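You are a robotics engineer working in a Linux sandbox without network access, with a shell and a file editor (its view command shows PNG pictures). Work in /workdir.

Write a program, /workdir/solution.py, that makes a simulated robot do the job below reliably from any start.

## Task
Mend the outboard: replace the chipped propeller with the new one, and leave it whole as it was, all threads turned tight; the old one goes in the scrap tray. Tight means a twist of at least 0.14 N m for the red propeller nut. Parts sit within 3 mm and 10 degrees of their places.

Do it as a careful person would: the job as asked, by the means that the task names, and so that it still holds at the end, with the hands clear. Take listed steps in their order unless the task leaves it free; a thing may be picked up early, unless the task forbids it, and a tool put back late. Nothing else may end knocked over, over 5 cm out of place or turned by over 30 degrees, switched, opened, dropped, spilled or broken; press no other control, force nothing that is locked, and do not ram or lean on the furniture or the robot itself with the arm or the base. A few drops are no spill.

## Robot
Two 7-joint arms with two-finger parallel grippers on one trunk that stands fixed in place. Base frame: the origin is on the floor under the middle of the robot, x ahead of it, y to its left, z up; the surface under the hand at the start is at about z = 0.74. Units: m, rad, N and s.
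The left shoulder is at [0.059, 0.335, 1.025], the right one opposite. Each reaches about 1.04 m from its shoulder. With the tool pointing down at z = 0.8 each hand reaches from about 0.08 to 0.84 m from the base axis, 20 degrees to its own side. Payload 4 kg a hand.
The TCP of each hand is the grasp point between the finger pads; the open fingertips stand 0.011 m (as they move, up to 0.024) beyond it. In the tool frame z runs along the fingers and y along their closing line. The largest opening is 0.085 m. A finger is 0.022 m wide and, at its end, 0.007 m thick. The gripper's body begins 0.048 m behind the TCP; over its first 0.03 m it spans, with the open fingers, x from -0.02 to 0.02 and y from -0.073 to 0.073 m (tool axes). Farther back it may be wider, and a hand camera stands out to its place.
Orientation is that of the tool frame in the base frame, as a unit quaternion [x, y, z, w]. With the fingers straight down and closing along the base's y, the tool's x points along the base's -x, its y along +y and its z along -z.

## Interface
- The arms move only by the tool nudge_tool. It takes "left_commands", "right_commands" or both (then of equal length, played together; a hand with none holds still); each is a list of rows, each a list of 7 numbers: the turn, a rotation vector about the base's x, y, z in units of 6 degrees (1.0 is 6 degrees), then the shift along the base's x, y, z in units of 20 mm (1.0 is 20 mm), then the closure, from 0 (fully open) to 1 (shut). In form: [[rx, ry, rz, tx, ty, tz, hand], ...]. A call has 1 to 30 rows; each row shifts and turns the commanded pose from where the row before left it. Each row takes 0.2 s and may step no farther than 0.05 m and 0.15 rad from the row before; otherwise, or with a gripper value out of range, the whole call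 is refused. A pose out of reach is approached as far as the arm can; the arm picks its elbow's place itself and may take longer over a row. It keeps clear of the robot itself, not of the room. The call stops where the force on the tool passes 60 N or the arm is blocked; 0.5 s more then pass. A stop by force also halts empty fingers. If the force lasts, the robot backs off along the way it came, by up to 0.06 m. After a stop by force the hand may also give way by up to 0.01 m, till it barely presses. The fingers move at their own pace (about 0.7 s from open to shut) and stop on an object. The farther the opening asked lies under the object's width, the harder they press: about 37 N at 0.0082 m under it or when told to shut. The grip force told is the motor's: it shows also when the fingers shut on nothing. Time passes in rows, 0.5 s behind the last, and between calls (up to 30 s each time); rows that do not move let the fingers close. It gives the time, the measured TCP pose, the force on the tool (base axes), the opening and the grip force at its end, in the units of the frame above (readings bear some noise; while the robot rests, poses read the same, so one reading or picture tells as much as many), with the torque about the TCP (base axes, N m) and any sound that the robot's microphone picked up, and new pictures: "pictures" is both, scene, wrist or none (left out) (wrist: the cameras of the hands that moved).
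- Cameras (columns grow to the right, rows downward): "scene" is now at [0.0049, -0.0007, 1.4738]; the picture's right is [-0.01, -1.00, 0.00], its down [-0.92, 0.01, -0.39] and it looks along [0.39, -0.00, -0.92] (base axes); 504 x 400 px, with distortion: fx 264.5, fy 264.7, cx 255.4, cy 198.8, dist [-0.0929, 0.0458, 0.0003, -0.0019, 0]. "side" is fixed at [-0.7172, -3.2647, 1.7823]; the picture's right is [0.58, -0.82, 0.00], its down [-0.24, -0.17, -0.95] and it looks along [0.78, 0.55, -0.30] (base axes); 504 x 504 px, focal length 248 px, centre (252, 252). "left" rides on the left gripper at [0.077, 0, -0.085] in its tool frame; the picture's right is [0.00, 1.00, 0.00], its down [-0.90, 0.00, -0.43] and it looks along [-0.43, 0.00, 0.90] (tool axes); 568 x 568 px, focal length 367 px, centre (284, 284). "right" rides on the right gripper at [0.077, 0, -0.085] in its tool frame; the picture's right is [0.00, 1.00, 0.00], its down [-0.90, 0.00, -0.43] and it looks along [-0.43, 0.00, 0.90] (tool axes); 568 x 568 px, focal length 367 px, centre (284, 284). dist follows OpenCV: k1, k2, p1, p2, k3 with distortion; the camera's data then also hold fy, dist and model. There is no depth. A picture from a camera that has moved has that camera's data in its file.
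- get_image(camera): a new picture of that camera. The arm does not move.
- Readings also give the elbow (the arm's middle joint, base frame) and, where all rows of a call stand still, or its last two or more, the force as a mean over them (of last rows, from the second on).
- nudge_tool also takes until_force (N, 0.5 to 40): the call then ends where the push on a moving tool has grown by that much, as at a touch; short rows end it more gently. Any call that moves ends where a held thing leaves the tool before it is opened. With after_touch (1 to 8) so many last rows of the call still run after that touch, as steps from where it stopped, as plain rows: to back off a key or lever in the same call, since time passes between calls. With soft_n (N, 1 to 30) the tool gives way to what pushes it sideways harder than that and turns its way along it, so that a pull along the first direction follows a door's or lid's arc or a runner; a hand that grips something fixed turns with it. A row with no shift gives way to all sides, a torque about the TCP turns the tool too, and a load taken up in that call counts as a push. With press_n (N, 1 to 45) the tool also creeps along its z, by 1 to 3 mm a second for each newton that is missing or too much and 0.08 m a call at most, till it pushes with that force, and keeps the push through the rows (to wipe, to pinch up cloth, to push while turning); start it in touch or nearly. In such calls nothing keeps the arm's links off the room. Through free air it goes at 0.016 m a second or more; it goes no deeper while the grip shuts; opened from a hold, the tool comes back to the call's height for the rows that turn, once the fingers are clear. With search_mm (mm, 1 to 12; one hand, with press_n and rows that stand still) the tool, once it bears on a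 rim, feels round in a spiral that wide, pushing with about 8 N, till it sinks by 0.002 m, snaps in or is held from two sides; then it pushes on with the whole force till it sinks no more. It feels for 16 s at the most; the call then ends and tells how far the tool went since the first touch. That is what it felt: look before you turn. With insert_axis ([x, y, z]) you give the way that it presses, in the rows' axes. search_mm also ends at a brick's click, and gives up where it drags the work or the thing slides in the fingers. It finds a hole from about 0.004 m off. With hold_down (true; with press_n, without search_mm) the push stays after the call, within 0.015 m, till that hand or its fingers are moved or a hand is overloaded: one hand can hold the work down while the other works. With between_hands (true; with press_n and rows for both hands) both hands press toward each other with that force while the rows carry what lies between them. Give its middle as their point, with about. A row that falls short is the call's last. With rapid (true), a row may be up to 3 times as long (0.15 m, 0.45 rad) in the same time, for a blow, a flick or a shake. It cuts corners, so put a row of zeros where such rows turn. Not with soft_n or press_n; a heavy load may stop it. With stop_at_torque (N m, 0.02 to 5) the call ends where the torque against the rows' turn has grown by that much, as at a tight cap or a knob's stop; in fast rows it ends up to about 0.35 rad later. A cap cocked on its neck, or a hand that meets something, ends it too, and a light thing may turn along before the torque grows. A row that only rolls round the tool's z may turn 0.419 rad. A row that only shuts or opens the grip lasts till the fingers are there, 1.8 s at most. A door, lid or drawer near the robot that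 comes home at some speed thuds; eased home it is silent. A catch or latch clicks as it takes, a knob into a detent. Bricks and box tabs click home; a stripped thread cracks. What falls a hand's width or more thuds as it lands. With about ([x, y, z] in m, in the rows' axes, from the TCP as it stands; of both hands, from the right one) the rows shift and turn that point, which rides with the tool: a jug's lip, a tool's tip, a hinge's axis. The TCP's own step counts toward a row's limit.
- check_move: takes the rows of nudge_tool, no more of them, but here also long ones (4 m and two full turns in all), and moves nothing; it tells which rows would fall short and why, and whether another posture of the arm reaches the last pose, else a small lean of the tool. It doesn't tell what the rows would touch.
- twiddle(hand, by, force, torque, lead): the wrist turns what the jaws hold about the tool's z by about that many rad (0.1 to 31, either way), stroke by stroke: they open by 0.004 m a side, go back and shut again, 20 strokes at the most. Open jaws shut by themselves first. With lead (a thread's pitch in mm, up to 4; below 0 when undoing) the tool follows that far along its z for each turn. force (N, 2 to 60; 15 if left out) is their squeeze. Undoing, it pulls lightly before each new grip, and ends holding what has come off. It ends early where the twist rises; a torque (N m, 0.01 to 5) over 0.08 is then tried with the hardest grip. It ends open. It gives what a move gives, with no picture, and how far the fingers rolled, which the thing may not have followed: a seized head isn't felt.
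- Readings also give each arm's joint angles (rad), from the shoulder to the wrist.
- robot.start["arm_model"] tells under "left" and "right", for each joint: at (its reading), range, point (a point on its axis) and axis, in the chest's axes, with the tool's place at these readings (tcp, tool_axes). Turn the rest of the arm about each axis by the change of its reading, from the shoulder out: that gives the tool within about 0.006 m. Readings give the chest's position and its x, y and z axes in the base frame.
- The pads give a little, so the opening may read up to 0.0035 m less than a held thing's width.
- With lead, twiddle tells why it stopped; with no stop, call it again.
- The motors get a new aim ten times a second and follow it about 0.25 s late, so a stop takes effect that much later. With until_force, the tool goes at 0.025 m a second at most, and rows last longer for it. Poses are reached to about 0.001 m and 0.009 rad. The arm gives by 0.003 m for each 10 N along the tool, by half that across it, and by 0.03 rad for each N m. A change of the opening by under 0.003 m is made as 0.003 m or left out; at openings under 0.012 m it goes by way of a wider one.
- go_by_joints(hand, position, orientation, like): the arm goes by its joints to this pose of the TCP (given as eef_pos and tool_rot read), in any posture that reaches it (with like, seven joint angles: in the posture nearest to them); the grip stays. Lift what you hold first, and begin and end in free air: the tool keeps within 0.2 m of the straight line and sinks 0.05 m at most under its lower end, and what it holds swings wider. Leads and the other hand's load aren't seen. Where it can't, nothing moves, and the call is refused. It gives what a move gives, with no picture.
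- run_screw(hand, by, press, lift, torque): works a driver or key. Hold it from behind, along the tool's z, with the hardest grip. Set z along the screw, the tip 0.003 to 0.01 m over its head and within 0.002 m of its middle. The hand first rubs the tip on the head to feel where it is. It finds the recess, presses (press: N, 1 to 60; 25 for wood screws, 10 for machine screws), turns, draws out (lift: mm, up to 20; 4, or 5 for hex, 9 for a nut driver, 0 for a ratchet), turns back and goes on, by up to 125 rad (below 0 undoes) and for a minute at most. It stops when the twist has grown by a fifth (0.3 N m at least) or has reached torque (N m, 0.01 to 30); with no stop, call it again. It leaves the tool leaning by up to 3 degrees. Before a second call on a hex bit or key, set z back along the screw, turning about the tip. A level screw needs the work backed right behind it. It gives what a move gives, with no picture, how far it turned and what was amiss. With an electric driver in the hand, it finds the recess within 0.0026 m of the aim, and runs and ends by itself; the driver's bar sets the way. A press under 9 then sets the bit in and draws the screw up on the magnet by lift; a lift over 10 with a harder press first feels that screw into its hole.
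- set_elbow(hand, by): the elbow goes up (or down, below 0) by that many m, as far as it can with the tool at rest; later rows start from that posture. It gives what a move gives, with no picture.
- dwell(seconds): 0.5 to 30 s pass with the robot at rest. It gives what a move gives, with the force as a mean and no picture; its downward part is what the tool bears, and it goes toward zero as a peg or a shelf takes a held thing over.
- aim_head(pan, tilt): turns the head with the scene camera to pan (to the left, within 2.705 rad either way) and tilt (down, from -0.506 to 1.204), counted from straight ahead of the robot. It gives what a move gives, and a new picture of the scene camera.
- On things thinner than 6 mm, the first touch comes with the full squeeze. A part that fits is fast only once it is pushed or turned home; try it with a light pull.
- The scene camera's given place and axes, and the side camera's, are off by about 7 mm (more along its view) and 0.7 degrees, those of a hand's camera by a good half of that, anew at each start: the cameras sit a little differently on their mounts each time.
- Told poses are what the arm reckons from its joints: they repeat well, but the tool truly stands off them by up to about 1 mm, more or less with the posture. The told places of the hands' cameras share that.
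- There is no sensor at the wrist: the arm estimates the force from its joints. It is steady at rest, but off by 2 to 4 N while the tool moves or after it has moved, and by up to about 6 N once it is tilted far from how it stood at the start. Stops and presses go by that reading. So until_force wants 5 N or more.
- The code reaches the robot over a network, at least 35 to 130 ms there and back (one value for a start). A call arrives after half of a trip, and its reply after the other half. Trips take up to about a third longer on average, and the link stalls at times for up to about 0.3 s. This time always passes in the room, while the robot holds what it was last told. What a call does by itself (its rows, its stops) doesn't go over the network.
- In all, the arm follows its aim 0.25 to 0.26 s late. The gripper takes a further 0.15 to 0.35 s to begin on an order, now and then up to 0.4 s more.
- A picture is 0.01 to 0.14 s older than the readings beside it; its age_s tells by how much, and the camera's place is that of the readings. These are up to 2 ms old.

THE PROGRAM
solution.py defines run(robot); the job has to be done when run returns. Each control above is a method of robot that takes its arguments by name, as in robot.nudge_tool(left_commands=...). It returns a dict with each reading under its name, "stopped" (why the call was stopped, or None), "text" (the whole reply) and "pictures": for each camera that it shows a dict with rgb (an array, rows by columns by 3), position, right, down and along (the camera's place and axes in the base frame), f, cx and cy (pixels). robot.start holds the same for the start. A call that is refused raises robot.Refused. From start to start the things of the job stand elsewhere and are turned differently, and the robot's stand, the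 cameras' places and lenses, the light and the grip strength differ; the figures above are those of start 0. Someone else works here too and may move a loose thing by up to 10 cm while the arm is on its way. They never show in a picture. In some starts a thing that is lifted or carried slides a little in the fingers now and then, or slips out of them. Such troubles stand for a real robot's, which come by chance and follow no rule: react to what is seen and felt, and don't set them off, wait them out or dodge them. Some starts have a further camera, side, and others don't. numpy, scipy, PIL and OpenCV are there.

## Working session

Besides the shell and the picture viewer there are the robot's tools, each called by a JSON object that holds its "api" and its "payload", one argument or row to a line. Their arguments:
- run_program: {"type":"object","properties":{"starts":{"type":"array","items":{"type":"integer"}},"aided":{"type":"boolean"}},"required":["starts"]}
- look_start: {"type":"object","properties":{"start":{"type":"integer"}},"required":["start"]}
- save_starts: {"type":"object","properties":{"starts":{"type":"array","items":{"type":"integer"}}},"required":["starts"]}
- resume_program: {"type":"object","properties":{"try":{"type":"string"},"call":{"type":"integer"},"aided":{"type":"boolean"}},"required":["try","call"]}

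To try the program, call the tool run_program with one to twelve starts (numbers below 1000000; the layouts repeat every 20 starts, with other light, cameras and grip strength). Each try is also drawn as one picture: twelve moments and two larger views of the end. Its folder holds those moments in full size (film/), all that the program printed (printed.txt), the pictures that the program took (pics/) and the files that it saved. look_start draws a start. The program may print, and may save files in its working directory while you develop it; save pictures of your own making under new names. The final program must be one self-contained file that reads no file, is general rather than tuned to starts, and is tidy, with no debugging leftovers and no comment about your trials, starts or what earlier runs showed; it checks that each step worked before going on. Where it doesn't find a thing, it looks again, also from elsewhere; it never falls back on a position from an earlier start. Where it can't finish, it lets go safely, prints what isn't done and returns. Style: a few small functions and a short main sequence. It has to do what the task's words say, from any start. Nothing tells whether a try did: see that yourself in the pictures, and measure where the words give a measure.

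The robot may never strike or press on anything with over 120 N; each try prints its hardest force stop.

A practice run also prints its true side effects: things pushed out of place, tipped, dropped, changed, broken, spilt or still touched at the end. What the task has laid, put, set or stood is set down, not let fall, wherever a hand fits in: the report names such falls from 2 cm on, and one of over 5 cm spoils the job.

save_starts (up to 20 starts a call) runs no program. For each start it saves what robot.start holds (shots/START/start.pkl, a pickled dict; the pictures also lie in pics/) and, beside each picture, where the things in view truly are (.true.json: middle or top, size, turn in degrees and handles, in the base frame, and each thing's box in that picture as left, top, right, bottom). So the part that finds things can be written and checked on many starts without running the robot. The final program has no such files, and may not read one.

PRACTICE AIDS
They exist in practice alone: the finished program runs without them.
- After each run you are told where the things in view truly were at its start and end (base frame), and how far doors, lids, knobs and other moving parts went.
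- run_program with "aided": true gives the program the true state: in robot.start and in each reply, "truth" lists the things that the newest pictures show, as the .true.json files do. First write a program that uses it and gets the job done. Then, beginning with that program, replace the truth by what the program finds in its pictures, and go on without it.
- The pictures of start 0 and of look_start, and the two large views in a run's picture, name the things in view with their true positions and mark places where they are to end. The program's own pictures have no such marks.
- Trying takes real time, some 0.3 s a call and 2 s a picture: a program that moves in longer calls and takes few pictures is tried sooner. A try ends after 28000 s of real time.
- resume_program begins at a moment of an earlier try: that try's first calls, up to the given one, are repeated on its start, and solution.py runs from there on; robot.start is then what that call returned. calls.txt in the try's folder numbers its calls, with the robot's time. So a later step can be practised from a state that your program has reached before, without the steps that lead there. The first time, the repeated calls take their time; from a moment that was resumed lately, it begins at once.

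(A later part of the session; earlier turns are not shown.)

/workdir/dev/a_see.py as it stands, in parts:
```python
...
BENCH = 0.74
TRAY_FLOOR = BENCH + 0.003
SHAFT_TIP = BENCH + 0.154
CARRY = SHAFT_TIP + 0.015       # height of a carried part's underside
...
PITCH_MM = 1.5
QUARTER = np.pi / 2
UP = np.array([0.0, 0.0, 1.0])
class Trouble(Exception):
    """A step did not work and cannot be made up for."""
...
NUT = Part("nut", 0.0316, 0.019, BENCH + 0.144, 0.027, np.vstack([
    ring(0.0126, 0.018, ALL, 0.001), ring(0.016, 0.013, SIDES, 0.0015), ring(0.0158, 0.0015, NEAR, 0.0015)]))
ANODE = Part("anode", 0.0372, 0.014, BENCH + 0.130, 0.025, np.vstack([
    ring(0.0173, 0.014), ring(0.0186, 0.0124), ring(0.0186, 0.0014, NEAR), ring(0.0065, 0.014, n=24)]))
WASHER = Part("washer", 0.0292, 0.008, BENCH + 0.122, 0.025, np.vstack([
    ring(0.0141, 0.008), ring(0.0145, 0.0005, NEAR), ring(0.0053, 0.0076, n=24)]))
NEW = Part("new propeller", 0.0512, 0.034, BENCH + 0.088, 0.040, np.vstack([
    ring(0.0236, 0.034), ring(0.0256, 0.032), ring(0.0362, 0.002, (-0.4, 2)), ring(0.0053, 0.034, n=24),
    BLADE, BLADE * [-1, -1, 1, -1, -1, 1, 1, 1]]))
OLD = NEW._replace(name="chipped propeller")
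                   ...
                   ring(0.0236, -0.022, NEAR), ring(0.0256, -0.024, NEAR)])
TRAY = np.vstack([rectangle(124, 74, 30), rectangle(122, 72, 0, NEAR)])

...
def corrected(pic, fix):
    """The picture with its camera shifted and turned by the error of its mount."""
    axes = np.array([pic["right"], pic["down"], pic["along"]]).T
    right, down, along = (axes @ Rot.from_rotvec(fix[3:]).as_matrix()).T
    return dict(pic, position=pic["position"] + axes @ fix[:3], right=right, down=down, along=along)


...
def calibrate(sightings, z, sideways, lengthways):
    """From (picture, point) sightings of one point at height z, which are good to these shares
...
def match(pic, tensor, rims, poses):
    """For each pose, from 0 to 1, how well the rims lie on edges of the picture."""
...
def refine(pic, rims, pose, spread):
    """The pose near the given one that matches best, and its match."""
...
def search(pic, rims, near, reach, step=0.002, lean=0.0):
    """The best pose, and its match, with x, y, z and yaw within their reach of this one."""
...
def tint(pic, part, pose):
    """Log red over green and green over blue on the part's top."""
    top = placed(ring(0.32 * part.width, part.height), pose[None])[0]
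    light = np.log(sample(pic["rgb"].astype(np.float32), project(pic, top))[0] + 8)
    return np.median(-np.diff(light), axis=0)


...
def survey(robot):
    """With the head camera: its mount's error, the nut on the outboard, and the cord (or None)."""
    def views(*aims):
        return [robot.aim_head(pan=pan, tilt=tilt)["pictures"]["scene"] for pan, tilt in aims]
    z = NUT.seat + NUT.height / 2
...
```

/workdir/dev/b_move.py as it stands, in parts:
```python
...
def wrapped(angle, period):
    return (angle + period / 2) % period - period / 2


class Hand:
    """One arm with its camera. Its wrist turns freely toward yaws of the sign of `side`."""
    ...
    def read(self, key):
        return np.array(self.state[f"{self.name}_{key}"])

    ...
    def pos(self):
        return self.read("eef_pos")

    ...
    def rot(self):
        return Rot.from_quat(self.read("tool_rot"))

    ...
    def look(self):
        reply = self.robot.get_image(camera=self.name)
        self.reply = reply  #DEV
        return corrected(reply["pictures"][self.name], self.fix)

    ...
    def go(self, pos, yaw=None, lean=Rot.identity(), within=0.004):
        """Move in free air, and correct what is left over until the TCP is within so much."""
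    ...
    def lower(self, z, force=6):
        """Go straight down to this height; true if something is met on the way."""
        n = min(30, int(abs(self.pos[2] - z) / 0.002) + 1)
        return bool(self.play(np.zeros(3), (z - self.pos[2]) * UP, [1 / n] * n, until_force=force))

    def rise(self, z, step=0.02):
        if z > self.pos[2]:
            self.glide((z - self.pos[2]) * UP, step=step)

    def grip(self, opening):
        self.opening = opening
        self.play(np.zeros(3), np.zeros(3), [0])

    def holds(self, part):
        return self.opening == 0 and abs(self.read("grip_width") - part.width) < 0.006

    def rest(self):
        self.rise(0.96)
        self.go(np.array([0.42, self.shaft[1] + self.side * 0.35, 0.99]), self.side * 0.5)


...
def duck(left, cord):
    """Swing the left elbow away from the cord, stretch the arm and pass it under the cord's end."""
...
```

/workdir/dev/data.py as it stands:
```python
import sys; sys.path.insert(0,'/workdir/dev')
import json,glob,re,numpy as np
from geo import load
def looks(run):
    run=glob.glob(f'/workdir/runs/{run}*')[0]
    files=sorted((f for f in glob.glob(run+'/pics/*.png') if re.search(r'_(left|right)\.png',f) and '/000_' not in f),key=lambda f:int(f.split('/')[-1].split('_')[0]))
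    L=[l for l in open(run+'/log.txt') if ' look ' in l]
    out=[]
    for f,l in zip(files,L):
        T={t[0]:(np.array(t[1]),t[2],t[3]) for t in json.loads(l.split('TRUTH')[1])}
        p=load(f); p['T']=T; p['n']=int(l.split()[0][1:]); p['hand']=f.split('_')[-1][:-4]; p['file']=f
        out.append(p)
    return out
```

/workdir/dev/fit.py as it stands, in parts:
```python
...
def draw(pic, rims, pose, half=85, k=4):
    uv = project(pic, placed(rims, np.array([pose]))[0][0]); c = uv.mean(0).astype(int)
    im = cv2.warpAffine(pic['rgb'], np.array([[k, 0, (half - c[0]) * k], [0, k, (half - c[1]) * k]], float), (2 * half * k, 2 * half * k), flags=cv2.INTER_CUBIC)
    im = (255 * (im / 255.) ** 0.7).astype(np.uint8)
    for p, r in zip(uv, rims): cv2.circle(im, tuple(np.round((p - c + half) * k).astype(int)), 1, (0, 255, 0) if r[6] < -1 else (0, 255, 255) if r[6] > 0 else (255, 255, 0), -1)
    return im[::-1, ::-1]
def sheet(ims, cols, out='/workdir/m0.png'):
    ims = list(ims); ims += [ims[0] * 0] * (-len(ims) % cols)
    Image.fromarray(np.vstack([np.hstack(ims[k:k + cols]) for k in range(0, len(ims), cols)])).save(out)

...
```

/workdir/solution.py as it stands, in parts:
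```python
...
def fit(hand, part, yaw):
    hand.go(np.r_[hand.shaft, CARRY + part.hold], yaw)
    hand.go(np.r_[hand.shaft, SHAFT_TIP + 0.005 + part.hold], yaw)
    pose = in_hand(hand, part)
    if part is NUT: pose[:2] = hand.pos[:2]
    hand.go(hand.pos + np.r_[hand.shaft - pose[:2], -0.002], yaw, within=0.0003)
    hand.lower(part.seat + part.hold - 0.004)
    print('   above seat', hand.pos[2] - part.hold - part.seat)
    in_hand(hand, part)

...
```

```bash
cd /workdir/dev; python3 - <<'E'
s=open('a_see.py').read()
a=s.index("STACK = "); b=s.index("TRAY = np.v")
s=s[:a]+s[b:]
s=s.replace("QUARTER = np.pi / 2","GOOD = 0.42                     # a match from here on is the part itself\nTRIES = 5\nQUARTER = np.pi / 2")
open('a_see.py','w').write(s)
s=open('b_move.py').read()
s=s.replace('''    def holds(self, part):''','''    def twiddle(self, by, torque):
        self.state = self.robot.twiddle(hand=self.name, by=by, force=30, lead=float(np.sign(by)) * PITCH_MM, torque=torque)
        self.opening = 0 if self.read("gripper_force") > 5 else float(self.read("grip_width"))
        return self.state["stopped"] or ""

    def holds(self, part):''')
s=s.replace("< 0.006\n","< 0.003\n")
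open('b_move.py','w').write(s)
E
cat > c_job.py <<'E'


# ---------------------------------------------------------------- looking

def note(hand, what, part, pic, pose, score):  #DEV
    T = [t for t in hand.reply.get('truth', []) if 'centre' in t and t['name'].endswith(part.name)]  #DEV
    up = Rot.from_euler("ZYX", pose[3:]).apply(UP)  #DEV
    err = T and (((pose[:3] + up * part.height / 2 - T[0]['centre']) * 1000).round(1).tolist(), 'yaw', T[0]['yaw'], 'tilt', T[0]['tilt'])  #DEV
    print('  ', what, part.name, round(score, 2), 'tcp', (hand.rot.inv().apply(pose[:3] - hand.pos) * 1000).round(1), 'z', round(pose[2], 4), 'yaw', np.degrees(pose[3]).round(), 'tilt', np.degrees(np.arccos(up[2])).round(1), 'tint', tint(pic, part, pose).round(2), 'err', err)  #DEV


def sight_shaft(hand, guess):
    """Look at the nut from several sides, which tells the camera's error and where the shaft is."""
    sightings = []
    for back, z, turn in ((0.03, 0.98, 0), (0.03, 0.98, 1), (0, 0.92, 1), (0, 0.92, 0.5), (0, 0.92, 0)):
        hand.go(np.array([guess[0] - back, guess[1], z]), hand.side * turn * QUARTER)
        pic = hand.look()
        pose, score = search(pic, NUT.rims, np.r_[guess, NUT.seat, 0, 0, 0], (0.02, 0.02, 0.02, 0))
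        note(hand, 'sight', NUT, pic, pose, score)  #DEV
        if score > GOOD:
            sightings.append((pic, pose[:3] + NUT.height / 2 * UP))
    if len(sightings) < 4:
        raise Trouble(f"the {hand.name} camera does not show the nut on the shaft")
    hand.fix, hand.shaft, _ = calibrate(sightings, NUT.seat + NUT.height / 2, 0.003, 0.01)


def sighted(hand, part, near, reach, lean=0.0, what='look'):
    """The part's pose in a new picture, or None."""
    pic = hand.look()
    pose, score = search(pic, part.rims, near, reach, lean=lean)
    note(hand, what, part, pic, pose, score)  #DEV
    return pose if score > GOOD else None


def on_shaft(hand, part):
    """The part's pose if it is on the shaft."""
    for z, yaw in ((0.94, 0), (0.94, hand.side * 0.8)):
        hand.rise(z)
        hand.go(np.r_[hand.shaft, z], yaw)
        play = (SHAFT_TIP - part.seat) / 2
        pose = sighted(hand, part, np.r_[hand.shaft, part.seat + play, 0, 0, 0], (0.001, 0.001, play + 0.002, 0), what='shaft')
        if pose is not None:
            return pose
    return None


def on_bench(hand, part, near):
    """Look for the part on the bench, from one place after another."""
    for dx, dy in ((0, 0), (0, 0.12), (0, -0.12), (-0.08, 0), (0.1, 0)):
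        x, y = near[0] + dx, near[1] + dy
        hand.rise(0.95)
        hand.go(np.array([min(x, hand.shaft[0] + 0.06), y, 0.95]), 0)
        pose = sighted(hand, part, np.array([x, y, BENCH, 0, 0, 0]), (0.14, 0.14, 0, 0), what='bench')
        if pose is not None:
            return pose
    raise Trouble(f"the {part.name} is nowhere to be seen")


def in_hand(hand, part):
    if not hand.holds(part):
        return None
    return sighted(hand, part, np.r_[hand.pos - hand.hold * UP, hand.yaw, 0, 0], (0.01, 0.001, 0, 0), lean=0.05, what='held')


def find_tray(robot, head, near):
    for pan, tilt in ((-0.4, 1.0), (0.0, 1.0), (-0.7, 0.8)):
        pic = corrected(robot.aim_head(pan=pan, tilt=tilt)["pictures"]["scene"], head)
        pose, score = search(pic, TRAY, np.r_[near, BENCH, QUARTER, 0, 0], (0.15, 0.15, 0, 0.6), step=0.005)
        print('   tray', round(score, 2), pose.round(3))  #DEV
        if score > GOOD:
            return pose
    raise Trouble("the scrap tray is nowhere to be seen")


# ---------------------------------------------------------------- handling

def grip_yaw(hand, part, pose):
    """The fingers close on the nut's lobes and across a propeller's blades."""
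    if part is NUT:
        return wrapped(pose[3], np.pi / 3)
    if part in (OLD, NEW):
        return wrapped(pose[3] - hand.side * 1.2, np.pi) + hand.side * 1.2
    return 0.0


def grasp(hand, part, pose):
    """Come down on the part, look once more and grip it; false if it is not in the fingers then."""
    hand.opening = part.width + 0.024
    yaw = grip_yaw(hand, part, pose)
    hand.go(np.r_[pose[:2], hand.pos[2]], yaw)
    hand.go(pose[:3] + (part.hold + 0.035) * UP)
    pose = sighted(hand, part, pose, (0.008, 0.008, 0, 0), what='near')
    if pose is None:
        return False
    hand.go(pose[:3] + (part.hold + 0.03) * UP, yaw, within=0.0008)
    if not hand.lower(pose[2] + part.hold):
        hand.grip(0)
        hand.hold = hand.pos[2] - pose[2]
    if in_hand(hand, part) is None:
        hand.grip(part.width + 0.024)
        return False
    return True


def carry(hand, part, xy, yaw):
    """Lift the part over the shaft's tip and bring it there. Its pose then, or None if it is lost."""
    hand.rise(CARRY + hand.hold, step=0.01)
    if in_hand(hand, part) is None:
        return None
    if hand.pos[0] > hand.shaft[0] + 0.03:
        hand.go(np.r_[hand.shaft[0], hand.pos[1:]])
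    hand.go(np.r_[xy, CARRY + hand.hold], yaw)
    return in_hand(hand, part)


def set_down(hand, part, z):
    hand.go(np.r_[hand.pos[:2], z + hand.hold + 0.015])
    in_hand(hand, part)  #DEV
    hand.lower(z + hand.hold - 0.01)
    hand.grip(part.width + 0.02)
    hand.rise(0.95)


def unscrew(hand):
    for _ in range(8):
        hand.twiddle(-25, 0.6)
        if hand.holds(NUT):
            hand.hold = NUT.hold + 0.002
            return
    raise Trouble("the nut does not come off")


def take_off(hand, part, xy, yaw):
    """Bring the top part of the stack over this place."""
    for _ in range(TRIES):
        pose = on_shaft(hand, part)
        if pose is None:
            pose = on_bench(hand, part, hand.pos)
        if grasp(hand, part, pose):
            if part is NUT and pose[2] > BENCH + 0.1:
                unscrew(hand)
            if carry(hand, part, xy, yaw) is not None:
                return
            print('LOST', part.name)  #DEV
    raise Trouble(f"the {part.name} is not off")


def thread(hand, part, pose):
    """Lower the held part over the shaft; true if it gets down to its seat, the nut to the tip."""
    bottom = SHAFT_TIP if part is NUT else part.seat
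    yaw = hand.yaw + (wrapped(QUARTER - pose[3], np.pi) if part is NEW else 0)
    hand.go(hand.pos + np.r_[hand.shaft, SHAFT_TIP + 0.004] - pose[:3], yaw, within=0.0007)
    hand.lower(bottom + hand.hold - 0.004, force=8)
    print('   above seat', round(hand.pos[2] - hand.hold - bottom, 4))  #DEV
    return hand.pos[2] - hand.hold < bottom + 0.002


def put_on(hand, part, near):
    for _ in range(TRIES):
        near = on_bench(hand, part, near)
        if not grasp(hand, part, near):
            print('MISSED', part.name)  #DEV
            continue
        pose = carry(hand, part, hand.shaft, QUARTER if part is NEW else 0)
        if pose is None:
            print('LOST', part.name)  #DEV
            continue
        if not thread(hand, part, pose):
            in_hand(hand, part)  #DEV
            raise Trouble(f"the {part.name} does not go on")
        if part is NUT:
            for _ in range(6):
                if "torque" in hand.twiddle(25, 0.25):
                    break
        hand.grip(part.width + 0.02)
        pose = on_shaft(hand, part)
        return
    raise Trouble(f"the {part.name} is not on")


def run(robot):
    left, right = Hand(robot, "left"), Hand(robot, "right")
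    head, nut, cord = survey(robot)
    right.go(np.array([0.42, nut[1] - 0.35, 1.08]), -0.5)
    duck(left, cord)
    sight_shaft(left, nut)
    left.rest()
    sight_shaft(right, nut)
    parking = {part.name: right.shaft + [-0.125, -0.13 - 0.09 * k] for k, part in enumerate((NUT, ANODE, WASHER))}
    for part in (NUT, ANODE, WASHER):
        take_off(right, part, parking[part.name], 0)
        set_down(right, part, BENCH)
    tray = find_tray(robot, head, right.shaft + [0, -0.26])
    take_off(right, OLD, tray[:2], -QUARTER)
    tray = find_tray(robot, head, tray[:2])
    set_down(right, OLD, TRAY_FLOOR)
    right.rest()
    put_on(left, NEW, left.shaft + [0.02, 0.24])
    left.rest()
    for part in (WASHER, ANODE, NUT):
        put_on(right, part, parking[part.name])
    right.rest()
E
sed -i 's/if part in (OLD, NEW):/if part is OLD or part is NEW:/' c_job.py
cat a_see.py b_move.py c_job.py z_log.py > ../solution.py
cat > show.py <<'E'
import sys,glob,re
for run in sys.argv[2:]:
    d=glob.glob(f'/workdir/runs/{run}*')[0]; print('=====',d)
    for l in open(d+'/log.txt'):
        l=l.rstrip().replace('nudge_t ','').replace("np.float64","")
        if re.search(sys.argv[1],l): print(re.sub(r' +',' ',l)[:230])
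E
```

```text
(no output)
```

{"api": "run_program", "payload": {
  "starts": [0,1,2,3,4,5],
  "aided": true
}}

```text
start 0: the program ran to its end; ended at 454 s after 128 calls; force stops 0; side effects: none; picture: runs/012_start0/film.png
truly, at the start (base frame, m): new propeller middle [0.459, 0.179, 0.757], turned 160.0 degrees; brass thrust washer middle [0.423, -0.055, 0.866], turned -90.0 degrees; zinc anode middle [0.423, -0.055, 0.877], turned -90.0 degrees; red propeller nut middle [0.423, -0.055, 0.893], turned -90.0 degrees; chipped propeller middle [0.423, -0.055, 0.845], turned -90.0 degrees; scrap tray top [0.423, -0.317, 0.743], turned 90.0 degrees; scrap tray middle [0.423, -0.317, 0.755], turned -90.0 degrees; electric outboard leaflet middle [0.681, -0.001, 0.873], turned -87.0 degrees
truly, at the end (base frame, m): new propeller middle [0.459, 0.179, 0.757], turned 160.0 degrees; brass thrust washer middle [0.3, -0.365, 0.744], turned -90.0 degrees; zinc anode middle [0.298, -0.274, 0.747], turned -90.0 degrees; red propeller nut middle [0.297, -0.184, 0.749], turned -91.0 degrees; chipped propeller middle [0.423, -0.055, 0.845], turned -90.0 degrees; scrap tray top [0.423, -0.317, 0.743], turned 90.0 degrees; electric outboard leaflet middle [0.681, -0.001, 0.873], turned -87.0 degrees; scrap tray middle [0.423, -0.317, 0.755], turned -90.0 degrees; distributor cap middle [0.513, 0.57, 0.79], turned -90.0 degrees
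solution.py:398: RuntimeWarning: invalid value encountered in arccos
  print('  ', what, part.name, round(score, 2), 'tcp', (hand.rot.inv().apply(pose[:3] - hand.pos) * 1000).round(1), 'z', round(pose[2], 4), 'yaw', np.degrees(pose[3]).round(), 'tilt', np.degrees(np.arccos(up[2])).round(1), 'tint', tint(pic, part, pose).round(2), 'err', err)  #DEV
Traceback (most recent call last):
  File "solution.py", line 620, in run
  File "solution.py", line 583, in run
  File "solution.py", line 534, in take_off
<run_path>.Trouble: the chipped propeller is not off

start 1: the program ran to its end; ended at 457 s after 128 calls; force stops 0; side effects: none; picture: runs/012_start1/film.png
truly, at the start (base frame, m): new propeller middle [0.37, 0.321, 0.757], turned -53.0 degrees; zinc anode middle [0.423, 0.095, 0.877], turned -90.0 degrees; red propeller nut middle [0.423, 0.095, 0.893], turned -90.0 degrees; chipped propeller middle [0.423, 0.095, 0.845], turned -90.0 degrees; scrap tray top [0.423, -0.167, 0.743], turned 90.0 degrees; scrap tray middle [0.423, -0.167, 0.755], turned -90.0 degrees; electric outboard leaflet middle [0.701, 0.107, 0.873], turned -86.0 degrees
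truly, at the end (base frame, m): new propeller middle [0.37, 0.321, 0.757], turned -53.0 degrees; brass thrust washer middle [0.3, -0.216, 0.744], turned -90.0 degrees; zinc anode middle [0.298, -0.125, 0.747], turned -90.0 degrees; red propeller nut middle [0.298, -0.035, 0.749], turned -90.0 degrees; chipped propeller middle [0.423, 0.095, 0.845], turned -90.0 degrees; scrap tray top [0.423, -0.167, 0.743], turned 90.0 degrees; electric outboard leaflet middle [0.701, 0.107, 0.873], turned -86.0 degrees; scrap tray middle [0.423, -0.167, 0.755], turned -90.0 degrees; distributor cap middle [0.513, 0.72, 0.79], turned -90.0 degrees
solution.py:398: RuntimeWarning: invalid value encountered in arccos
  print('  ', what, part.name, round(score, 2), 'tcp', (hand.rot.inv().apply(pose[:3] - hand.pos) * 1000).round(1), 'z', round(pose[2], 4), 'yaw', np.degrees(pose[3]).round(), 'tilt', np.degrees(np.arccos(up[2])).round(1), 'tint', tint(pic, part, pose).round(2), 'err', err)  #DEV
Traceback (most recent call last):
  File "solution.py", line 620, in run
  File "solution.py", line 583, in run
  File "solution.py", line 534, in take_off
<run_path>.Trouble: the chipped propeller is not off

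start 2: the program ran to its end; ended at 476 s after 138 calls; force stops 0; side effects: none; picture: runs/012_start2/film.png
truly, at the start (base frame, m): new propeller middle [0.438, 0.255, 0.757], turned 147.0 degrees; zinc anode middle [0.473, 0.045, 0.877], turned -90.0 degrees; red propeller nut middle [0.473, 0.045, 0.893], turned -90.0 degrees; chipped propeller middle [0.473, 0.045, 0.845], turned -90.0 degrees; scrap tray top [0.473, -0.217, 0.743], turned 90.0 degrees; scrap tray middle [0.473, -0.217, 0.755], turned -90.0 degrees
truly, at the end (base frame, m): new propeller middle [0.438, 0.255, 0.757], turned 147.0 degrees; brass thrust washer middle [0.351, -0.266, 0.744], turned -90.0 degrees; zinc anode middle [0.348, -0.175, 0.747], turned -90.0 degrees; red propeller nut middle [0.348, -0.085, 0.749], turned -90.0 degrees; chipped propeller middle [0.473, 0.045, 0.845], turned -90.0 degrees; scrap tray top [0.473, -0.217, 0.743], turned 90.0 degrees; electric outboard leaflet middle [0.693, 0.145, 0.873], turned -94.0 degrees; scrap tray middle [0.473, -0.217, 0.755], turned -90.0 degrees; distributor cap middle [0.563, 0.67, 0.79], turned -90.0 degrees
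solution.py:398: RuntimeWarning: invalid value encountered in arccos
  print('  ', what, part.name, round(score, 2), 'tcp', (hand.rot.inv().apply(pose[:3] - hand.pos) * 1000).round(1), 'z', round(pose[2], 4), 'yaw', np.degrees(pose[3]).round(), 'tilt', np.degrees(np.arccos(up[2])).round(1), 'tint', tint(pic, part, pose).round(2), 'err', err)  #DEV
Traceback (most recent call last):
  File "solution.py", line 620, in run
  File "solution.py", line 583, in run
  File "solution.py", line 534, in take_off
<run_path>.Trouble: the chipped propeller is not off

start 3: the program ran to its end; ended at 379 s after 94 calls; force stops 0; side effects: none; picture: runs/012_start3/film.png
truly, at the start (base frame, m): new propeller middle [0.564, 0.236, 0.757], turned -41.0 degrees; brass thrust washer middle [0.623, -0.005, 0.866], turned -90.0 degrees; zinc anode middle [0.623, -0.005, 0.877], turned -90.0 degrees; red propeller nut middle [0.623, -0.005, 0.893], turned -90.0 degrees; chipped propeller middle [0.623, -0.005, 0.845], turned -90.0 degrees; scrap tray top [0.623, -0.267, 0.743], turned 90.0 degrees
truly, at the end (base frame, m): new propeller middle [0.564, 0.236, 0.757], turned -41.0 degrees; brass thrust washer middle [0.576, -0.112, 0.744], turned -91.0 degrees; zinc anode middle [0.499, -0.224, 0.747], turned -90.0 degrees; red propeller nut middle [0.498, -0.134, 0.749], turned -91.0 degrees; chipped propeller middle [0.623, -0.005, 0.845], turned -90.0 degrees; scrap tray top [0.623, -0.267, 0.743], turned 90.0 degrees; scrap tray middle [0.623, -0.267, 0.755], turned -90.0 degrees; electric outboard leaflet middle [0.839, -0.099, 0.873], turned -88.0 degrees; distributor cap middle [0.713, 0.62, 0.79], turned -90.0 degrees
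solution.py:398: RuntimeWarning: invalid value encountered in arccos
  print('  ', what, part.name, round(score, 2), 'tcp', (hand.rot.inv().apply(pose[:3] - hand.pos) * 1000).round(1), 'z', round(pose[2], 4), 'yaw', np.degrees(pose[3]).round(), 'tilt', np.degrees(np.arccos(up[2])).round(1), 'tint', tint(pic, part, pose).round(2), 'err', err)  #DEV
Traceback (most recent call last):
  File "solution.py", line 620, in run
  File "solution.py", line 580, in run
  File "solution.py", line 531, in take_off
  File "solution.py", line 501, in carry
  File "solution.py", line 317, in go
<run_path>.Trouble: the right hand did not get to [ 0.499 -0.314  0.934]: stopped in row 7 (right hand): the held thing left the tool; the commanded pose is now

start 4: the program ran to its end; ended at 479 s after 141 calls; force stops 0; side effects: none; picture: runs/012_start4/film.png
truly, at the start (base frame, m): new propeller middle [0.57, 0.338, 0.757], turned 121.0 degrees; zinc anode middle [0.473, 0.095, 0.877], turned -90.0 degrees; red propeller nut middle [0.473, 0.095, 0.893], turned -90.0 degrees; chipped propeller middle [0.473, 0.095, 0.845], turned -90.0 degrees; scrap tray top [0.473, -0.167, 0.743], turned 90.0 degrees; scrap tray middle [0.473, -0.167, 0.755], turned -90.0 degrees; electric outboard leaflet middle [0.735, -0.018, 0.873], turned -99.0 degrees
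truly, at the end (base frame, m): new propeller middle [0.57, 0.338, 0.757], turned 121.0 degrees; brass thrust washer middle [0.351, -0.214, 0.744], turned -95.0 degrees; zinc anode middle [0.349, -0.125, 0.747], turned -90.0 degrees; red propeller nut middle [0.346, -0.035, 0.749], turned -89.0 degrees; chipped propeller middle [0.473, 0.095, 0.845], turned -90.0 degrees; scrap tray top [0.473, -0.167, 0.743], turned 90.0 degrees; electric outboard leaflet middle [0.735, -0.018, 0.873], turned -99.0 degrees; scrap tray middle [0.473, -0.167, 0.755], turned -90.0 degrees; distributor cap middle [0.563, 0.72, 0.79], turned -90.0 degrees
solution.py:398: RuntimeWarning: invalid value encountered in arccos
  print('  ', what, part.name, round(score, 2), 'tcp', (hand.rot.inv().apply(pose[:3] - hand.pos) * 1000).round(1), 'z', round(pose[2], 4), 'yaw', np.degrees(pose[3]).round(), 'tilt', np.degrees(np.arccos(up[2])).round(1), 'tint', tint(pic, part, pose).round(2), 'err', err)  #DEV
Traceback (most recent call last):
  File "solution.py", line 620, in run
  File "solution.py", line 583, in run
  File "solution.py", line 534, in take_off
<run_path>.Trouble: the chipped propeller is not off

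start 5: the program ran to its end; ended at 381 s after 94 calls; force stops 0; side effects: none; picture: runs/012_start5/film.png
truly, at the start (base frame, m): new propeller middle [0.459, 0.261, 0.757], turned -121.0 degrees; zinc anode middle [0.423, -0.005, 0.877], turned -90.0 degrees; red propeller nut middle [0.423, -0.005, 0.893], turned -90.0 degrees; chipped propeller middle [0.423, -0.005, 0.845], turned -90.0 degrees; scrap tray top [0.423, -0.267, 0.743], turned 90.0 degrees; scrap tray middle [0.423, -0.267, 0.755], turned -90.0 degrees; electric outboard leaflet middle [0.707, -0.093, 0.873], turned -87.0 degrees
truly, at the end (base frame, m): new propeller middle [0.459, 0.261, 0.757], turned -121.0 degrees; brass thrust washer middle [0.318, -0.322, 0.745], turned -113.0 degrees; zinc anode middle [0.297, -0.224, 0.747], turned -90.0 degrees; red propeller nut middle [0.296, -0.134, 0.749], turned -90.0 degrees; chipped propeller middle [0.423, -0.005, 0.845], turned -90.0 degrees; scrap tray top [0.423, -0.267, 0.743], turned 90.0 degrees; scrap tray middle [0.423, -0.267, 0.755], turned -90.0 degrees; distributor cap middle [0.513, 0.62, 0.79], turned -90.0 degrees; decoy wing middle [0.316, -0.66, 0.759], turned 0.0 degrees
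solution.py:398: RuntimeWarning: invalid value encountered in arccos
  print('  ', what, part.name, round(score, 2), 'tcp', (hand.rot.inv().apply(pose[:3] - hand.pos) * 1000).round(1), 'z', round(pose[2], 4), 'yaw', np.degrees(pose[3]).round(), 'tilt', np.degrees(np.arccos(up[2])).round(1), 'tint', tint(pic, part, pose).round(2), 'err', err)  #DEV
Traceback (most recent call last):
  File "solution.py", line 620, in run
  File "solution.py", line 581, in run
  File "solution.py", line 506, in set_down
  File "solution.py", line 317, in go
<run_path>.Trouble: the right hand did not get to [ 0.297 -0.314  0.78 ]: stopped in row 4 (right hand): the held thing left the tool; the commanded pose is now
```

```bash
cd /workdir/dev; python3 show.py '^   (cal|shaft|near|held|tray|bench|nut)|LOST|MISS' 012_start0 012_start4 | sed 's/tint/t/' | cut -c1-170; python3 show.py '.' 012_start3 | tail -18 | head -8; python3 show.py '.' 012_start5 | tail -18 | head -8
```

```text
===== /workdir/runs/012_start0
 cal [ -5.6 1.4 7.9 -5.7 -16.9 -0.1] [ 0.4218 -0.0552] [-0.5 0.4 -0. -0. -0.3 -0. 0.1 -0.1 -0. 0.1 0.1 -0. ]
 nut [ 0.42177659 -0.05515138] cord [-0.248 0.393]
 cal [ 1.3 3.9 2.2 -2.3 -2.9 0.2] [ 0.4234 -0.0546] [-0.3 0.3 1. -0.2 -0.3 0.9 -0.1 0.2 -0.8 0.7 0.1 0. -0.1 -0.1 -0.1]
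 cal [-0.3 -2.6 7.7 3.1 0.6 -0.1] [ 0.4229 -0.0539] [-0.3 0.1 0.5 0.5 -0.6 2.1 -0.4 0.2 -0.4 -0.1 0.4 -0.1 0.2 -0.3 -0.2]
 shaft nut 0.58 tcp [ 0.3 0.7 55.5] z 0.8839 yaw 1.0 tilt nan t [1.1 0.15] err ([0.3, 1.3, 0.4], 'yaw', -90.0, 'tilt', 0)
 near nut 0.56 tcp [ 0.5 -0.5 61.9] z 0.8839 yaw -59.0 tilt 0.0 t [1.12 0.14] err ([0.4, 1.1, 0.4], 'yaw', -90.0, 'tilt', 0)
 held nut 0.58 tcp [-0.3 0.8 27.4] z 0.8839 yaw 59.0 tilt 0.4 t [1.06 0.12] err ([-0.2, 1.0, 0.4], 'yaw', -90.0, 'tilt', 0)
 held nut 0.51 tcp [ 0.5 0.8 29. ] z 0.9087 yaw 72.0 tilt 1.5 t [0.79 0.09] err ([-0.7, 0.0, 1.2], 'yaw', -19.0, 'tilt', 1)
 held nut 0.49 tcp [ 1.3 1.1 29. ] z 0.9094 yaw -59.0 tilt 0.6 t [1.06 0.11] err ([-1.0, 0.8, 1.9], 'yaw', -91.0, 'tilt', 1)
 held nut 0.48 tcp [ 1.1 1.1 29. ] z 0.7546 yaw -0.0 tilt 0.3 t [1.07 0.11] err ([-0.8, 1.5, 1.1], 'yaw', -91.0, 'tilt', 0)
 shaft anode 0.5 tcp [ 0.2 -0.1 67.8] z 0.8714 yaw 44.0 tilt 0.0 t [0.04 0.05] err ([-0.5, 1.1, 1.4], 'yaw', -90.0, 'tilt', 0)
 near anode 0.52 tcp [-0.5 -0. 60.2] z 0.8714 yaw 36.0 tilt 0.0 t [0.05 0.05] err ([-0.6, 1.2, 1.4], 'yaw', -90.0, 'tilt', 0)
 held anode 0.52 tcp [ 1.5 1. 24.6] z 0.8714 yaw -53.0 tilt 1.7 t [0.06 0.07] err ([-1.6, 0.6, 1.4], 'yaw', -90.0, 'tilt', 0)
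 held anode 0.51 tcp [ 1.7 0.9 24.6] z 0.9091 yaw -89.0 tilt 1.8 t [0.05 0.06] err ([-1.2, 1.3, 1.1], 'yaw', -90.0, 'tilt', 0)
 held anode 0.55 tcp [ 1.3 0.8 24.6] z 0.9092 yaw -76.0 tilt 1.7 t [0.05 0.05] err ([-2.0, 0.8, 1.2], 'yaw', -90.0, 'tilt', 1)
 held anode 0.53 tcp [ 0.8 1. 24.6] z 0.7544 yaw -14.0 tilt 1.2 t [0.05 0.05] err ([-1.0, 1.3, 1.4], 'yaw', -90.0, 'tilt', 0)
 shaft washer 0.53 tcp [ 1.7 -0.4 74.7] z 0.8652 yaw -15.0 tilt 0.0 t [0.29 0.72] err ([-1.8, 0.8, 3.2], 'yaw', -90.0, 'tilt', 0)
 near washer 0.53 tcp [ 0.3 0.3 59.7] z 0.8652 yaw -108.0 tilt 0.0 t [0.31 0.73] err ([-2.3, 1.2, 3.2], 'yaw', -90.0, 'tilt', 0)
 held washer 0.48 tcp [-0.1 -0.8 24.5] z 0.8652 yaw 55.0 tilt 10.7 t [0.33 0.74] err ([-2.0, -0.2, 3.2], 'yaw', -90.0, 'tilt', 0)
 held washer 0.55 tcp [ 1. 0.2 24.5] z 0.9093 yaw 62.0 tilt 5.7 t [0.33 0.73] err ([-2.8, 0.9, 3.3], 'yaw', -90.0, 'tilt', 0)
 held washer 0.57 tcp [ 1.7 1.2 24.5] z 0.9096 yaw 50.0 tilt 4.0 t [0.32 0.72] err ([-2.8, 1.5, 3.6], 'yaw', -90.0, 'tilt', 0)
 held washer 0.46 tcp [ 1.8 0.5 24.4] z 0.7549 yaw 12.0 tilt 4.1 t [0.33 0.72] err ([-3.5, 1.0, 3.9], 'yaw', -90.0, 'tilt', 0)
 tray 0.53 [ 0.424 -0.316 0.74 1.58 0. 0. ]
 shaft chipped propeller 0.46 tcp [ -1.1 1.2 111.6] z 0.8278 yaw -90.0 tilt 0.0 t [0.07 0.09] err ([0.3, 1.3, -0.2], 'yaw', -90.0, 'tilt', 0)
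 near chipped propeller 0.36 tcp [-1.3 0.1 74.2] z 0.8278 yaw -90.0 tilt 0.0 t [0.06 0.08] err ([0.0, 1.0, -0.2], 'yaw', -90.0, 'tilt', 0)
 shaft chipped propeller 0.46 tcp [ -0.4 0.5 110.8] z 0.8282 yaw -90.0 tilt 0.0 t [0.07 0.09] err ([0.2, 1.3, 0.2], 'yaw', -90.0, 'tilt', 0)
 near chipped propeller 0.36 tcp [-0.3 1. 74.3] z 0.8282 yaw -90.0 tilt 0.0 t [0.06 0.08] err ([0.4, 1.2, 0.2], 'yaw', -90.0, 'tilt', 0)
 shaft chipped propeller 0.45 tcp [ -0.4 -0.3 111.8] z 0.8283 yaw -90.0 tilt 0.0 t [0.07 0.09] err ([0.2, 1.5, 0.3], 'yaw', -90.0, 'tilt', 0)
 near chipped propeller 0.36 tcp [-0.5 -0.6 74.4] z 0.8283 yaw -90.0 tilt 0.0 t [0.06 0.08] err ([0.0, 0.9, 0.3], 'yaw', -90.0, 'tilt', 0)
 shaft chipped propeller 0.46 tcp [ 0.3 0.4 111.9] z 0.8281 yaw -90.0 tilt 0.0 t [0.07 0.09] err ([0.0, 1.2, 0.1], 'yaw', -90.0, 'tilt', 0)
 near chipped propeller 0.34 tcp [-0. 0.1 74.3] z 0.8281 yaw -90.0 tilt 0.0 t [0.06 0.08] err ([0.2, 1.1, 0.1], 'yaw', -90.0, 'tilt', 0)
 shaft chipped propeller 0.45 tcp [ 0.9 0.8 110.8] z 0.8284 yaw -90.0 tilt 0.0 t [0.07 0.09] err ([-0.1, 1.3, 0.4], 'yaw', -90.0, 'tilt', 0)
 near chipped propeller 0.35 tcp [-0.3 0.2 74.1] z 0.8284 yaw -90.0 tilt 0.0 t [0.06 0.08] err ([0.1, 1.3, 0.4], 'yaw', -90.0, 'tilt', 0)
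===== /workdir/runs/012_start4
 cal [-0.9 1.8 0.7 -8.8 -6.1 -0.8] [0.4712 0.0951] [ 0.1 0.5 -0. -0.3 -0.1 -0. 0.2 -0.1 -0. -0.1 -0.1 -0. ]
 nut [0.47120035 0.09513987] cord [-0.248 0.395]
 cal [ 1.7 -1.2 0.1 1.5 -3.2 -0.4] [0.473 0.0963] [-0.3 -0. 1. -0.3 -0.3 1.3 0.3 0.1 -0.1 -0.1 0.1 -0.6 0.3 -0. -0.5]
 cal [-1.5 3.5 10.6 2. 3.6 -0.6] [0.4721 0.0954] [ 0.2 0. 1.3 0.3 -0.5 -0.4 0. 0.3 0. -0.6 0. 0.1 0.2 0.1 -0. ]
 shaft nut 0.62 tcp [-0.1 0.6 55.3] z 0.8844 yaw 59.0 tilt 0.0 t [1.05 0.09] err ([-0.7, 0.5, 0.9], 'yaw', -90.0, 'tilt', 0)
 near nut 0.57 tcp [-0.2 0.1 62.3] z 0.8844 yaw 120.0 tilt 0.0 t [1.06 0.08] err ([-0.7, 0.4, 0.9], 'yaw', -90.0, 'tilt', 0)
 held nut 0.61 tcp [ 0.6 0.1 26.6] z 0.8844 yaw -59.0 tilt 0.2 t [0.98 0.07] err ([-1.1, 0.5, 0.9], 'yaw', -90.0, 'tilt', 0)
 held nut 0.64 tcp [-0.1 1. 29. ] z 0.9091 yaw 110.0 tilt 0.8 t [1. 0.07] err ([0.2, 0.3, -0.4], 'yaw', -40.0, 'tilt', 0)
 held nut 0.6 tcp [ 0.8 0.7 29. ] z 0.9088 yaw 62.0 tilt 0.7 t [1.03 0.06] err ([-0.2, 0.4, -0.7], 'yaw', -89.0, 'tilt', 1)
 held nut 0.55 tcp [ 0.6 0.4 29. ] z 0.755 yaw 2.0 tilt 0.7 t [0.97 0.07] err ([0.0, 0.2, -0.5], 'yaw', -89.0, 'tilt', 0)
 shaft anode 0.53 tcp [ 0.6 0.7 67.9] z 0.8718 yaw -41.0 tilt 0.0 t [ 0. -0.] err ([-1.0, 0.7, 1.8], 'yaw', -90.0, 'tilt', 0)
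 near anode 0.52 tcp [ 0.3 -0.2 60.5] z 0.8718 yaw -114.0 tilt 0.0 t [0. 0.] err ([-1.1, 0.4, 1.8], 'yaw', -90.0, 'tilt', 0)
 held anode 0.52 tcp [ 1.9 0.2 24.5] z 0.8718 yaw 30.0 tilt 1.8 t [0.02 0.02] err ([-2.3, 0.4, 1.8], 'yaw', -90.0, 'tilt', 0)
 held anode 0.46 tcp [ 1.7 0.5 24.5] z 0.9091 yaw -66.0 tilt 2.6 t [0.01 0.01] err ([-1.8, 0.9, 2.1], 'yaw', -90.0, 'tilt', 0)
 held anode 0.55 tcp [ 1.5 0.2 24.5] z 0.9093 yaw 73.0 tilt 1.2 t [0.01 0.01] err ([-1.6, -0.1, 1.3], 'yaw', -90.0, 'tilt', 1)
 held anode 0.54 tcp [ 1.6 0.4 24.5] z 0.7546 yaw 79.0 tilt 1.7 t [0.01 0.02] err ([-2.3, 0.3, 1.6], 'yaw', -90.0, 'tilt', 0)
 shaft washer 0.58 tcp [ 1.9 0.5 71.6] z 0.8674 yaw 55.0 tilt 0.0 t [0.25 0.66] err ([-3.1, 0.5, 5.4], 'yaw', -90.0, 'tilt', 0)
 near washer 0.57 tcp [-0.2 0.1 60. ] z 0.8674 yaw 8.0 tilt 0.0 t [0.26 0.66] err ([-3.5, 0.2, 5.4], 'yaw', -90.0, 'tilt', 0)
 shaft washer 0.58 tcp [ 2.2 0.4 72.5] z 0.867 yaw -9.0 tilt 0.0 t [0.25 0.68] err ([-2.3, 0.6, 5.0], 'yaw', -98.0, 'tilt', 0)
 near washer 0.58 tcp [-0.3 0.2 59.5] z 0.867 yaw -41.0 tilt 0.0 t [0.26 0.68] err ([-2.6, 0.6, 5.0], 'yaw', -98.0, 'tilt', 0)
 held washer 0.47 tcp [ 0.3 1.3 23.9] z 0.867 yaw -48.0 tilt 11.5 t [0.3 0.64] err ([-3.5, 0.5, 4.9], 'yaw', -99.0, 'tilt', 0)
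 held washer 0.59 tcp [ 2. -0. 23.9] z 0.9091 yaw -8.0 tilt 5.4 t [0.29 0.67] err ([-4.3, -0.5, 5.1], 'yaw', -99.0, 'tilt', 0)
 held washer 0.57 tcp [ 2.4 -0. 23.9] z 0.9094 yaw 57.0 tilt 5.2 t [0.27 0.66] err ([-4.2, -0.4, 5.4], 'yaw', -95.0, 'tilt', 0)
 held washer 0.5 tcp [ 2. -0.2 23.9] z 0.7542 yaw 23.0 tilt 4.6 t [0.28 0.66] err ([-4.6, 0.4, 5.2], 'yaw', -95.0, 'tilt', 0)
 tray 0.58 [ 0.471 -0.165 0.74 1.559 0. 0. ]
 shaft chipped propeller 0.49 tcp [ -2.1 0.2 112. ] z 0.8279 yaw -90.0 tilt 0.0 t [0.03 0.05] err ([-0.2, 0.4, -0.1], 'yaw', -90.0, 'tilt', 0)
 near chipped propeller 0.38 tcp [-0.5 -0.7 74.8] z 0.8279 yaw -90.0 tilt 0.0 t [0.02 0.03] err ([-0.6, 0.2, -0.1], 'yaw', -90.0, 'tilt', 0)
 shaft chipped propeller 0.48 tcp [ -0.4 0.2 112.6] z 0.8277 yaw -91.0 tilt 0.0 t [0.03 0.05] err ([-0.2, 0.6, -0.3], 'yaw', -90.0, 'tilt', 0)
 near chipped propeller 0.38 tcp [ 0.3 -0.6 75.5] z 0.8277 yaw -90.0 tilt 0.0 t [0.02 0.03] err ([-0.7, 0.3, -0.3], 'yaw', -90.0, 'tilt', 0)
 shaft chipped propeller 0.49 tcp [ -0.8 0.8 112.2] z 0.8277 yaw -91.0 tilt 0.0 t [0.03 0.05] err ([-0.1, 0.4, -0.3], 'yaw', -90.0, 'tilt', 0)
 near chipped propeller 0.38 tcp [-0.1 0.1 75. ] z 0.8277 yaw -90.0 tilt 0.0 t [0.02 0.03] err ([-0.7, 0.2, -0.3], 'yaw', -90.0, 'tilt', 0)
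 shaft chipped propeller 0.48 tcp [ -0.1 -0. 112.5] z 0.8278 yaw 90.0 tilt 0.0 t [0.03 0.05] err ([-0.3, 0.6, -0.2], 'yaw', -90.0, 'tilt', 0)
 near chipped propeller 0.38 tcp [ 0.4 -0.8 75.4] z 0.8278 yaw 90.0 tilt 0.0 t [0.02 0.03] err ([-0.7, 0.2, -0.2], 'yaw', -90.0, 'tilt', 0)
 shaft chipped propeller 0.48 tcp [ -0.5 -0.5 111.3] z 0.8278 yaw -91.0 tilt 0.0 t [0.03 0.04] err ([-0.2, 0.5, -0.2], 'yaw', -90.0, 'tilt', 0)
 near chipped propeller 0.38 tcp [ 0.4 -0.7 74.6] z 0.8278 yaw -90.0 tilt 0.0 t [0.02 0.03] err ([-0.6, 0.1, -0.2], 'yaw', -90.0, 'tilt', 0)
 held washer 0.58 tcp [ 1.4 0.1 25.2] z 0.9092 yaw -43.0 tilt 5.1 tint [0.32 0.7 ] err ([-2.1, 0.6, 3.2], 'yaw', -90.0, 'tilt', 0)
#94 t379 r [0.5559, -0.1691, 0.9336] [-0.5 -0.3 0.1] F [-1.1, 0.8, -1.1] w 0.0 24.9 E 1.3551 STOP stopped in row 7 (right hand): the held thing left the tool; the commanded pose is now the measured one ['heard: thud']
Traceback (most recent call last):
 File "solution.py", line 620, in run
 _run(_Log(robot))
 ~~~~^^^^^^^^^^^^^
 File "solution.py", line 580, in run
 take_off(right, part, parking[part.name], 0)
#92 t379 r [0.2974, -0.3145, 0.9344] [ 0.1 0.1 -0.1] F [0.3, -0.5, -1.5] w 0.0293 39.3 E 1.433
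#93 look r [0.2198, -0.3147, 1.0195] TRUTH [["newpro", [0.459, 0.261, 0.757], -121.0, 0], ["thruwas", [0.301, -0.315, 0.909], -90.0, 0], ["zincano", [0.297, -0.224, 0.747], -90.0, 0], ["propnut", [0.296, -0.134, 0.749], -90.0, 0],
 held washer 0.55 tcp [ 1.3 -0.4 24.8] z 0.9096 yaw 7.0 tilt 4.9 tint [0.21 0.69] err ([-4.6, 0.0, 4.6], 'yaw', -90.0, 'tilt', 0)
#94 t381 r [0.2974, -0.3143, 0.84] [0. 0.2 0.1] F [-0.2, -1.7, -0.1] w 0.0 28.1 E 1.4061 STOP stopped in row 4 (right hand): the held thing left the tool; the commanded pose is now the measured one ['heard: thud']
Traceback (most recent call last):
 File "solution.py", line 620, in run
 _run(_Log(robot))
```

```bash
cd /workdir/dev; cat >> data.py <<'E'
def fixes(run):
    run=glob.glob(f'/workdir/runs/{run}*')[0]
    C=[np.array(re.findall(r'\[([^\]]*)\]',l)[0].split(),float)/1000 for l in open(run+'/log.txt') if l.startswith('   cal')]
    S=[np.array(re.findall(r'\[([^\]]*)\]',l)[1].split(),float) for l in open(run+'/log.txt') if l.startswith('   cal')]
    return {'left':C[1],'right':C[2]},{'left':S[1],'right':S[2]}
def noted(run):
    """looks with the note line that follows them"""
    from a_see import corrected
    F,S=fixes(run); L={p['n']:p for p in looks(run)}
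    lines=open(glob.glob(f'/workdir/runs/{run}*')[0]+'/log.txt').read().split('\n'); out=[]
    for l,m in zip(lines,lines[1:]):
        if ' look ' in l and m.startswith('   '):
            p=L[int(l.split()[0][1:])]; p=corrected(p,F[p['hand']]); p['what']=m.split()[0]; p['part']=re.match(r'\s+\S+ ([a-z ]+) ',m).group(1); p['shaft']=S[p['hand']]; p['note']=m; out.append(p)
    return out
E
cat > t3.py <<'E'
from data import *
from a_see import *
from fit import draw,sheet
ims=[]
for run in ('012_start0','012_start1','012_start4'):
    N=noted(run)
    for what in ('shaft','near'):
        p=[p for p in N if p['what']==what and p['part']=='washer'][0]
        ims.append(draw(p,WASHER.rims,np.r_[p['shaft'],WASHER.seat,0,0,0],50,4))
    p=[p for p in N if p['what']=='held' and p['part']=='washer'][2]; c=p['T']['thruwas'][0]
    pose,s=refine(p,WASHER.rims,np.r_[c-0.004*UP,0,0,0],[.001,.001,0,0,0,0])
    ims.append(draw(p,WASHER.rims,pose,50,4))
    p=[p for p in N if p['what']=='near' and 'chipped' in p['part']][0]
    ims.append(draw(p,OLD.rims,np.r_[p['shaft'],OLD.seat,QUARTER,0,0],200,1))
sheet(ims,4)
E
python3 t3.py
```

```text
(no output)
```

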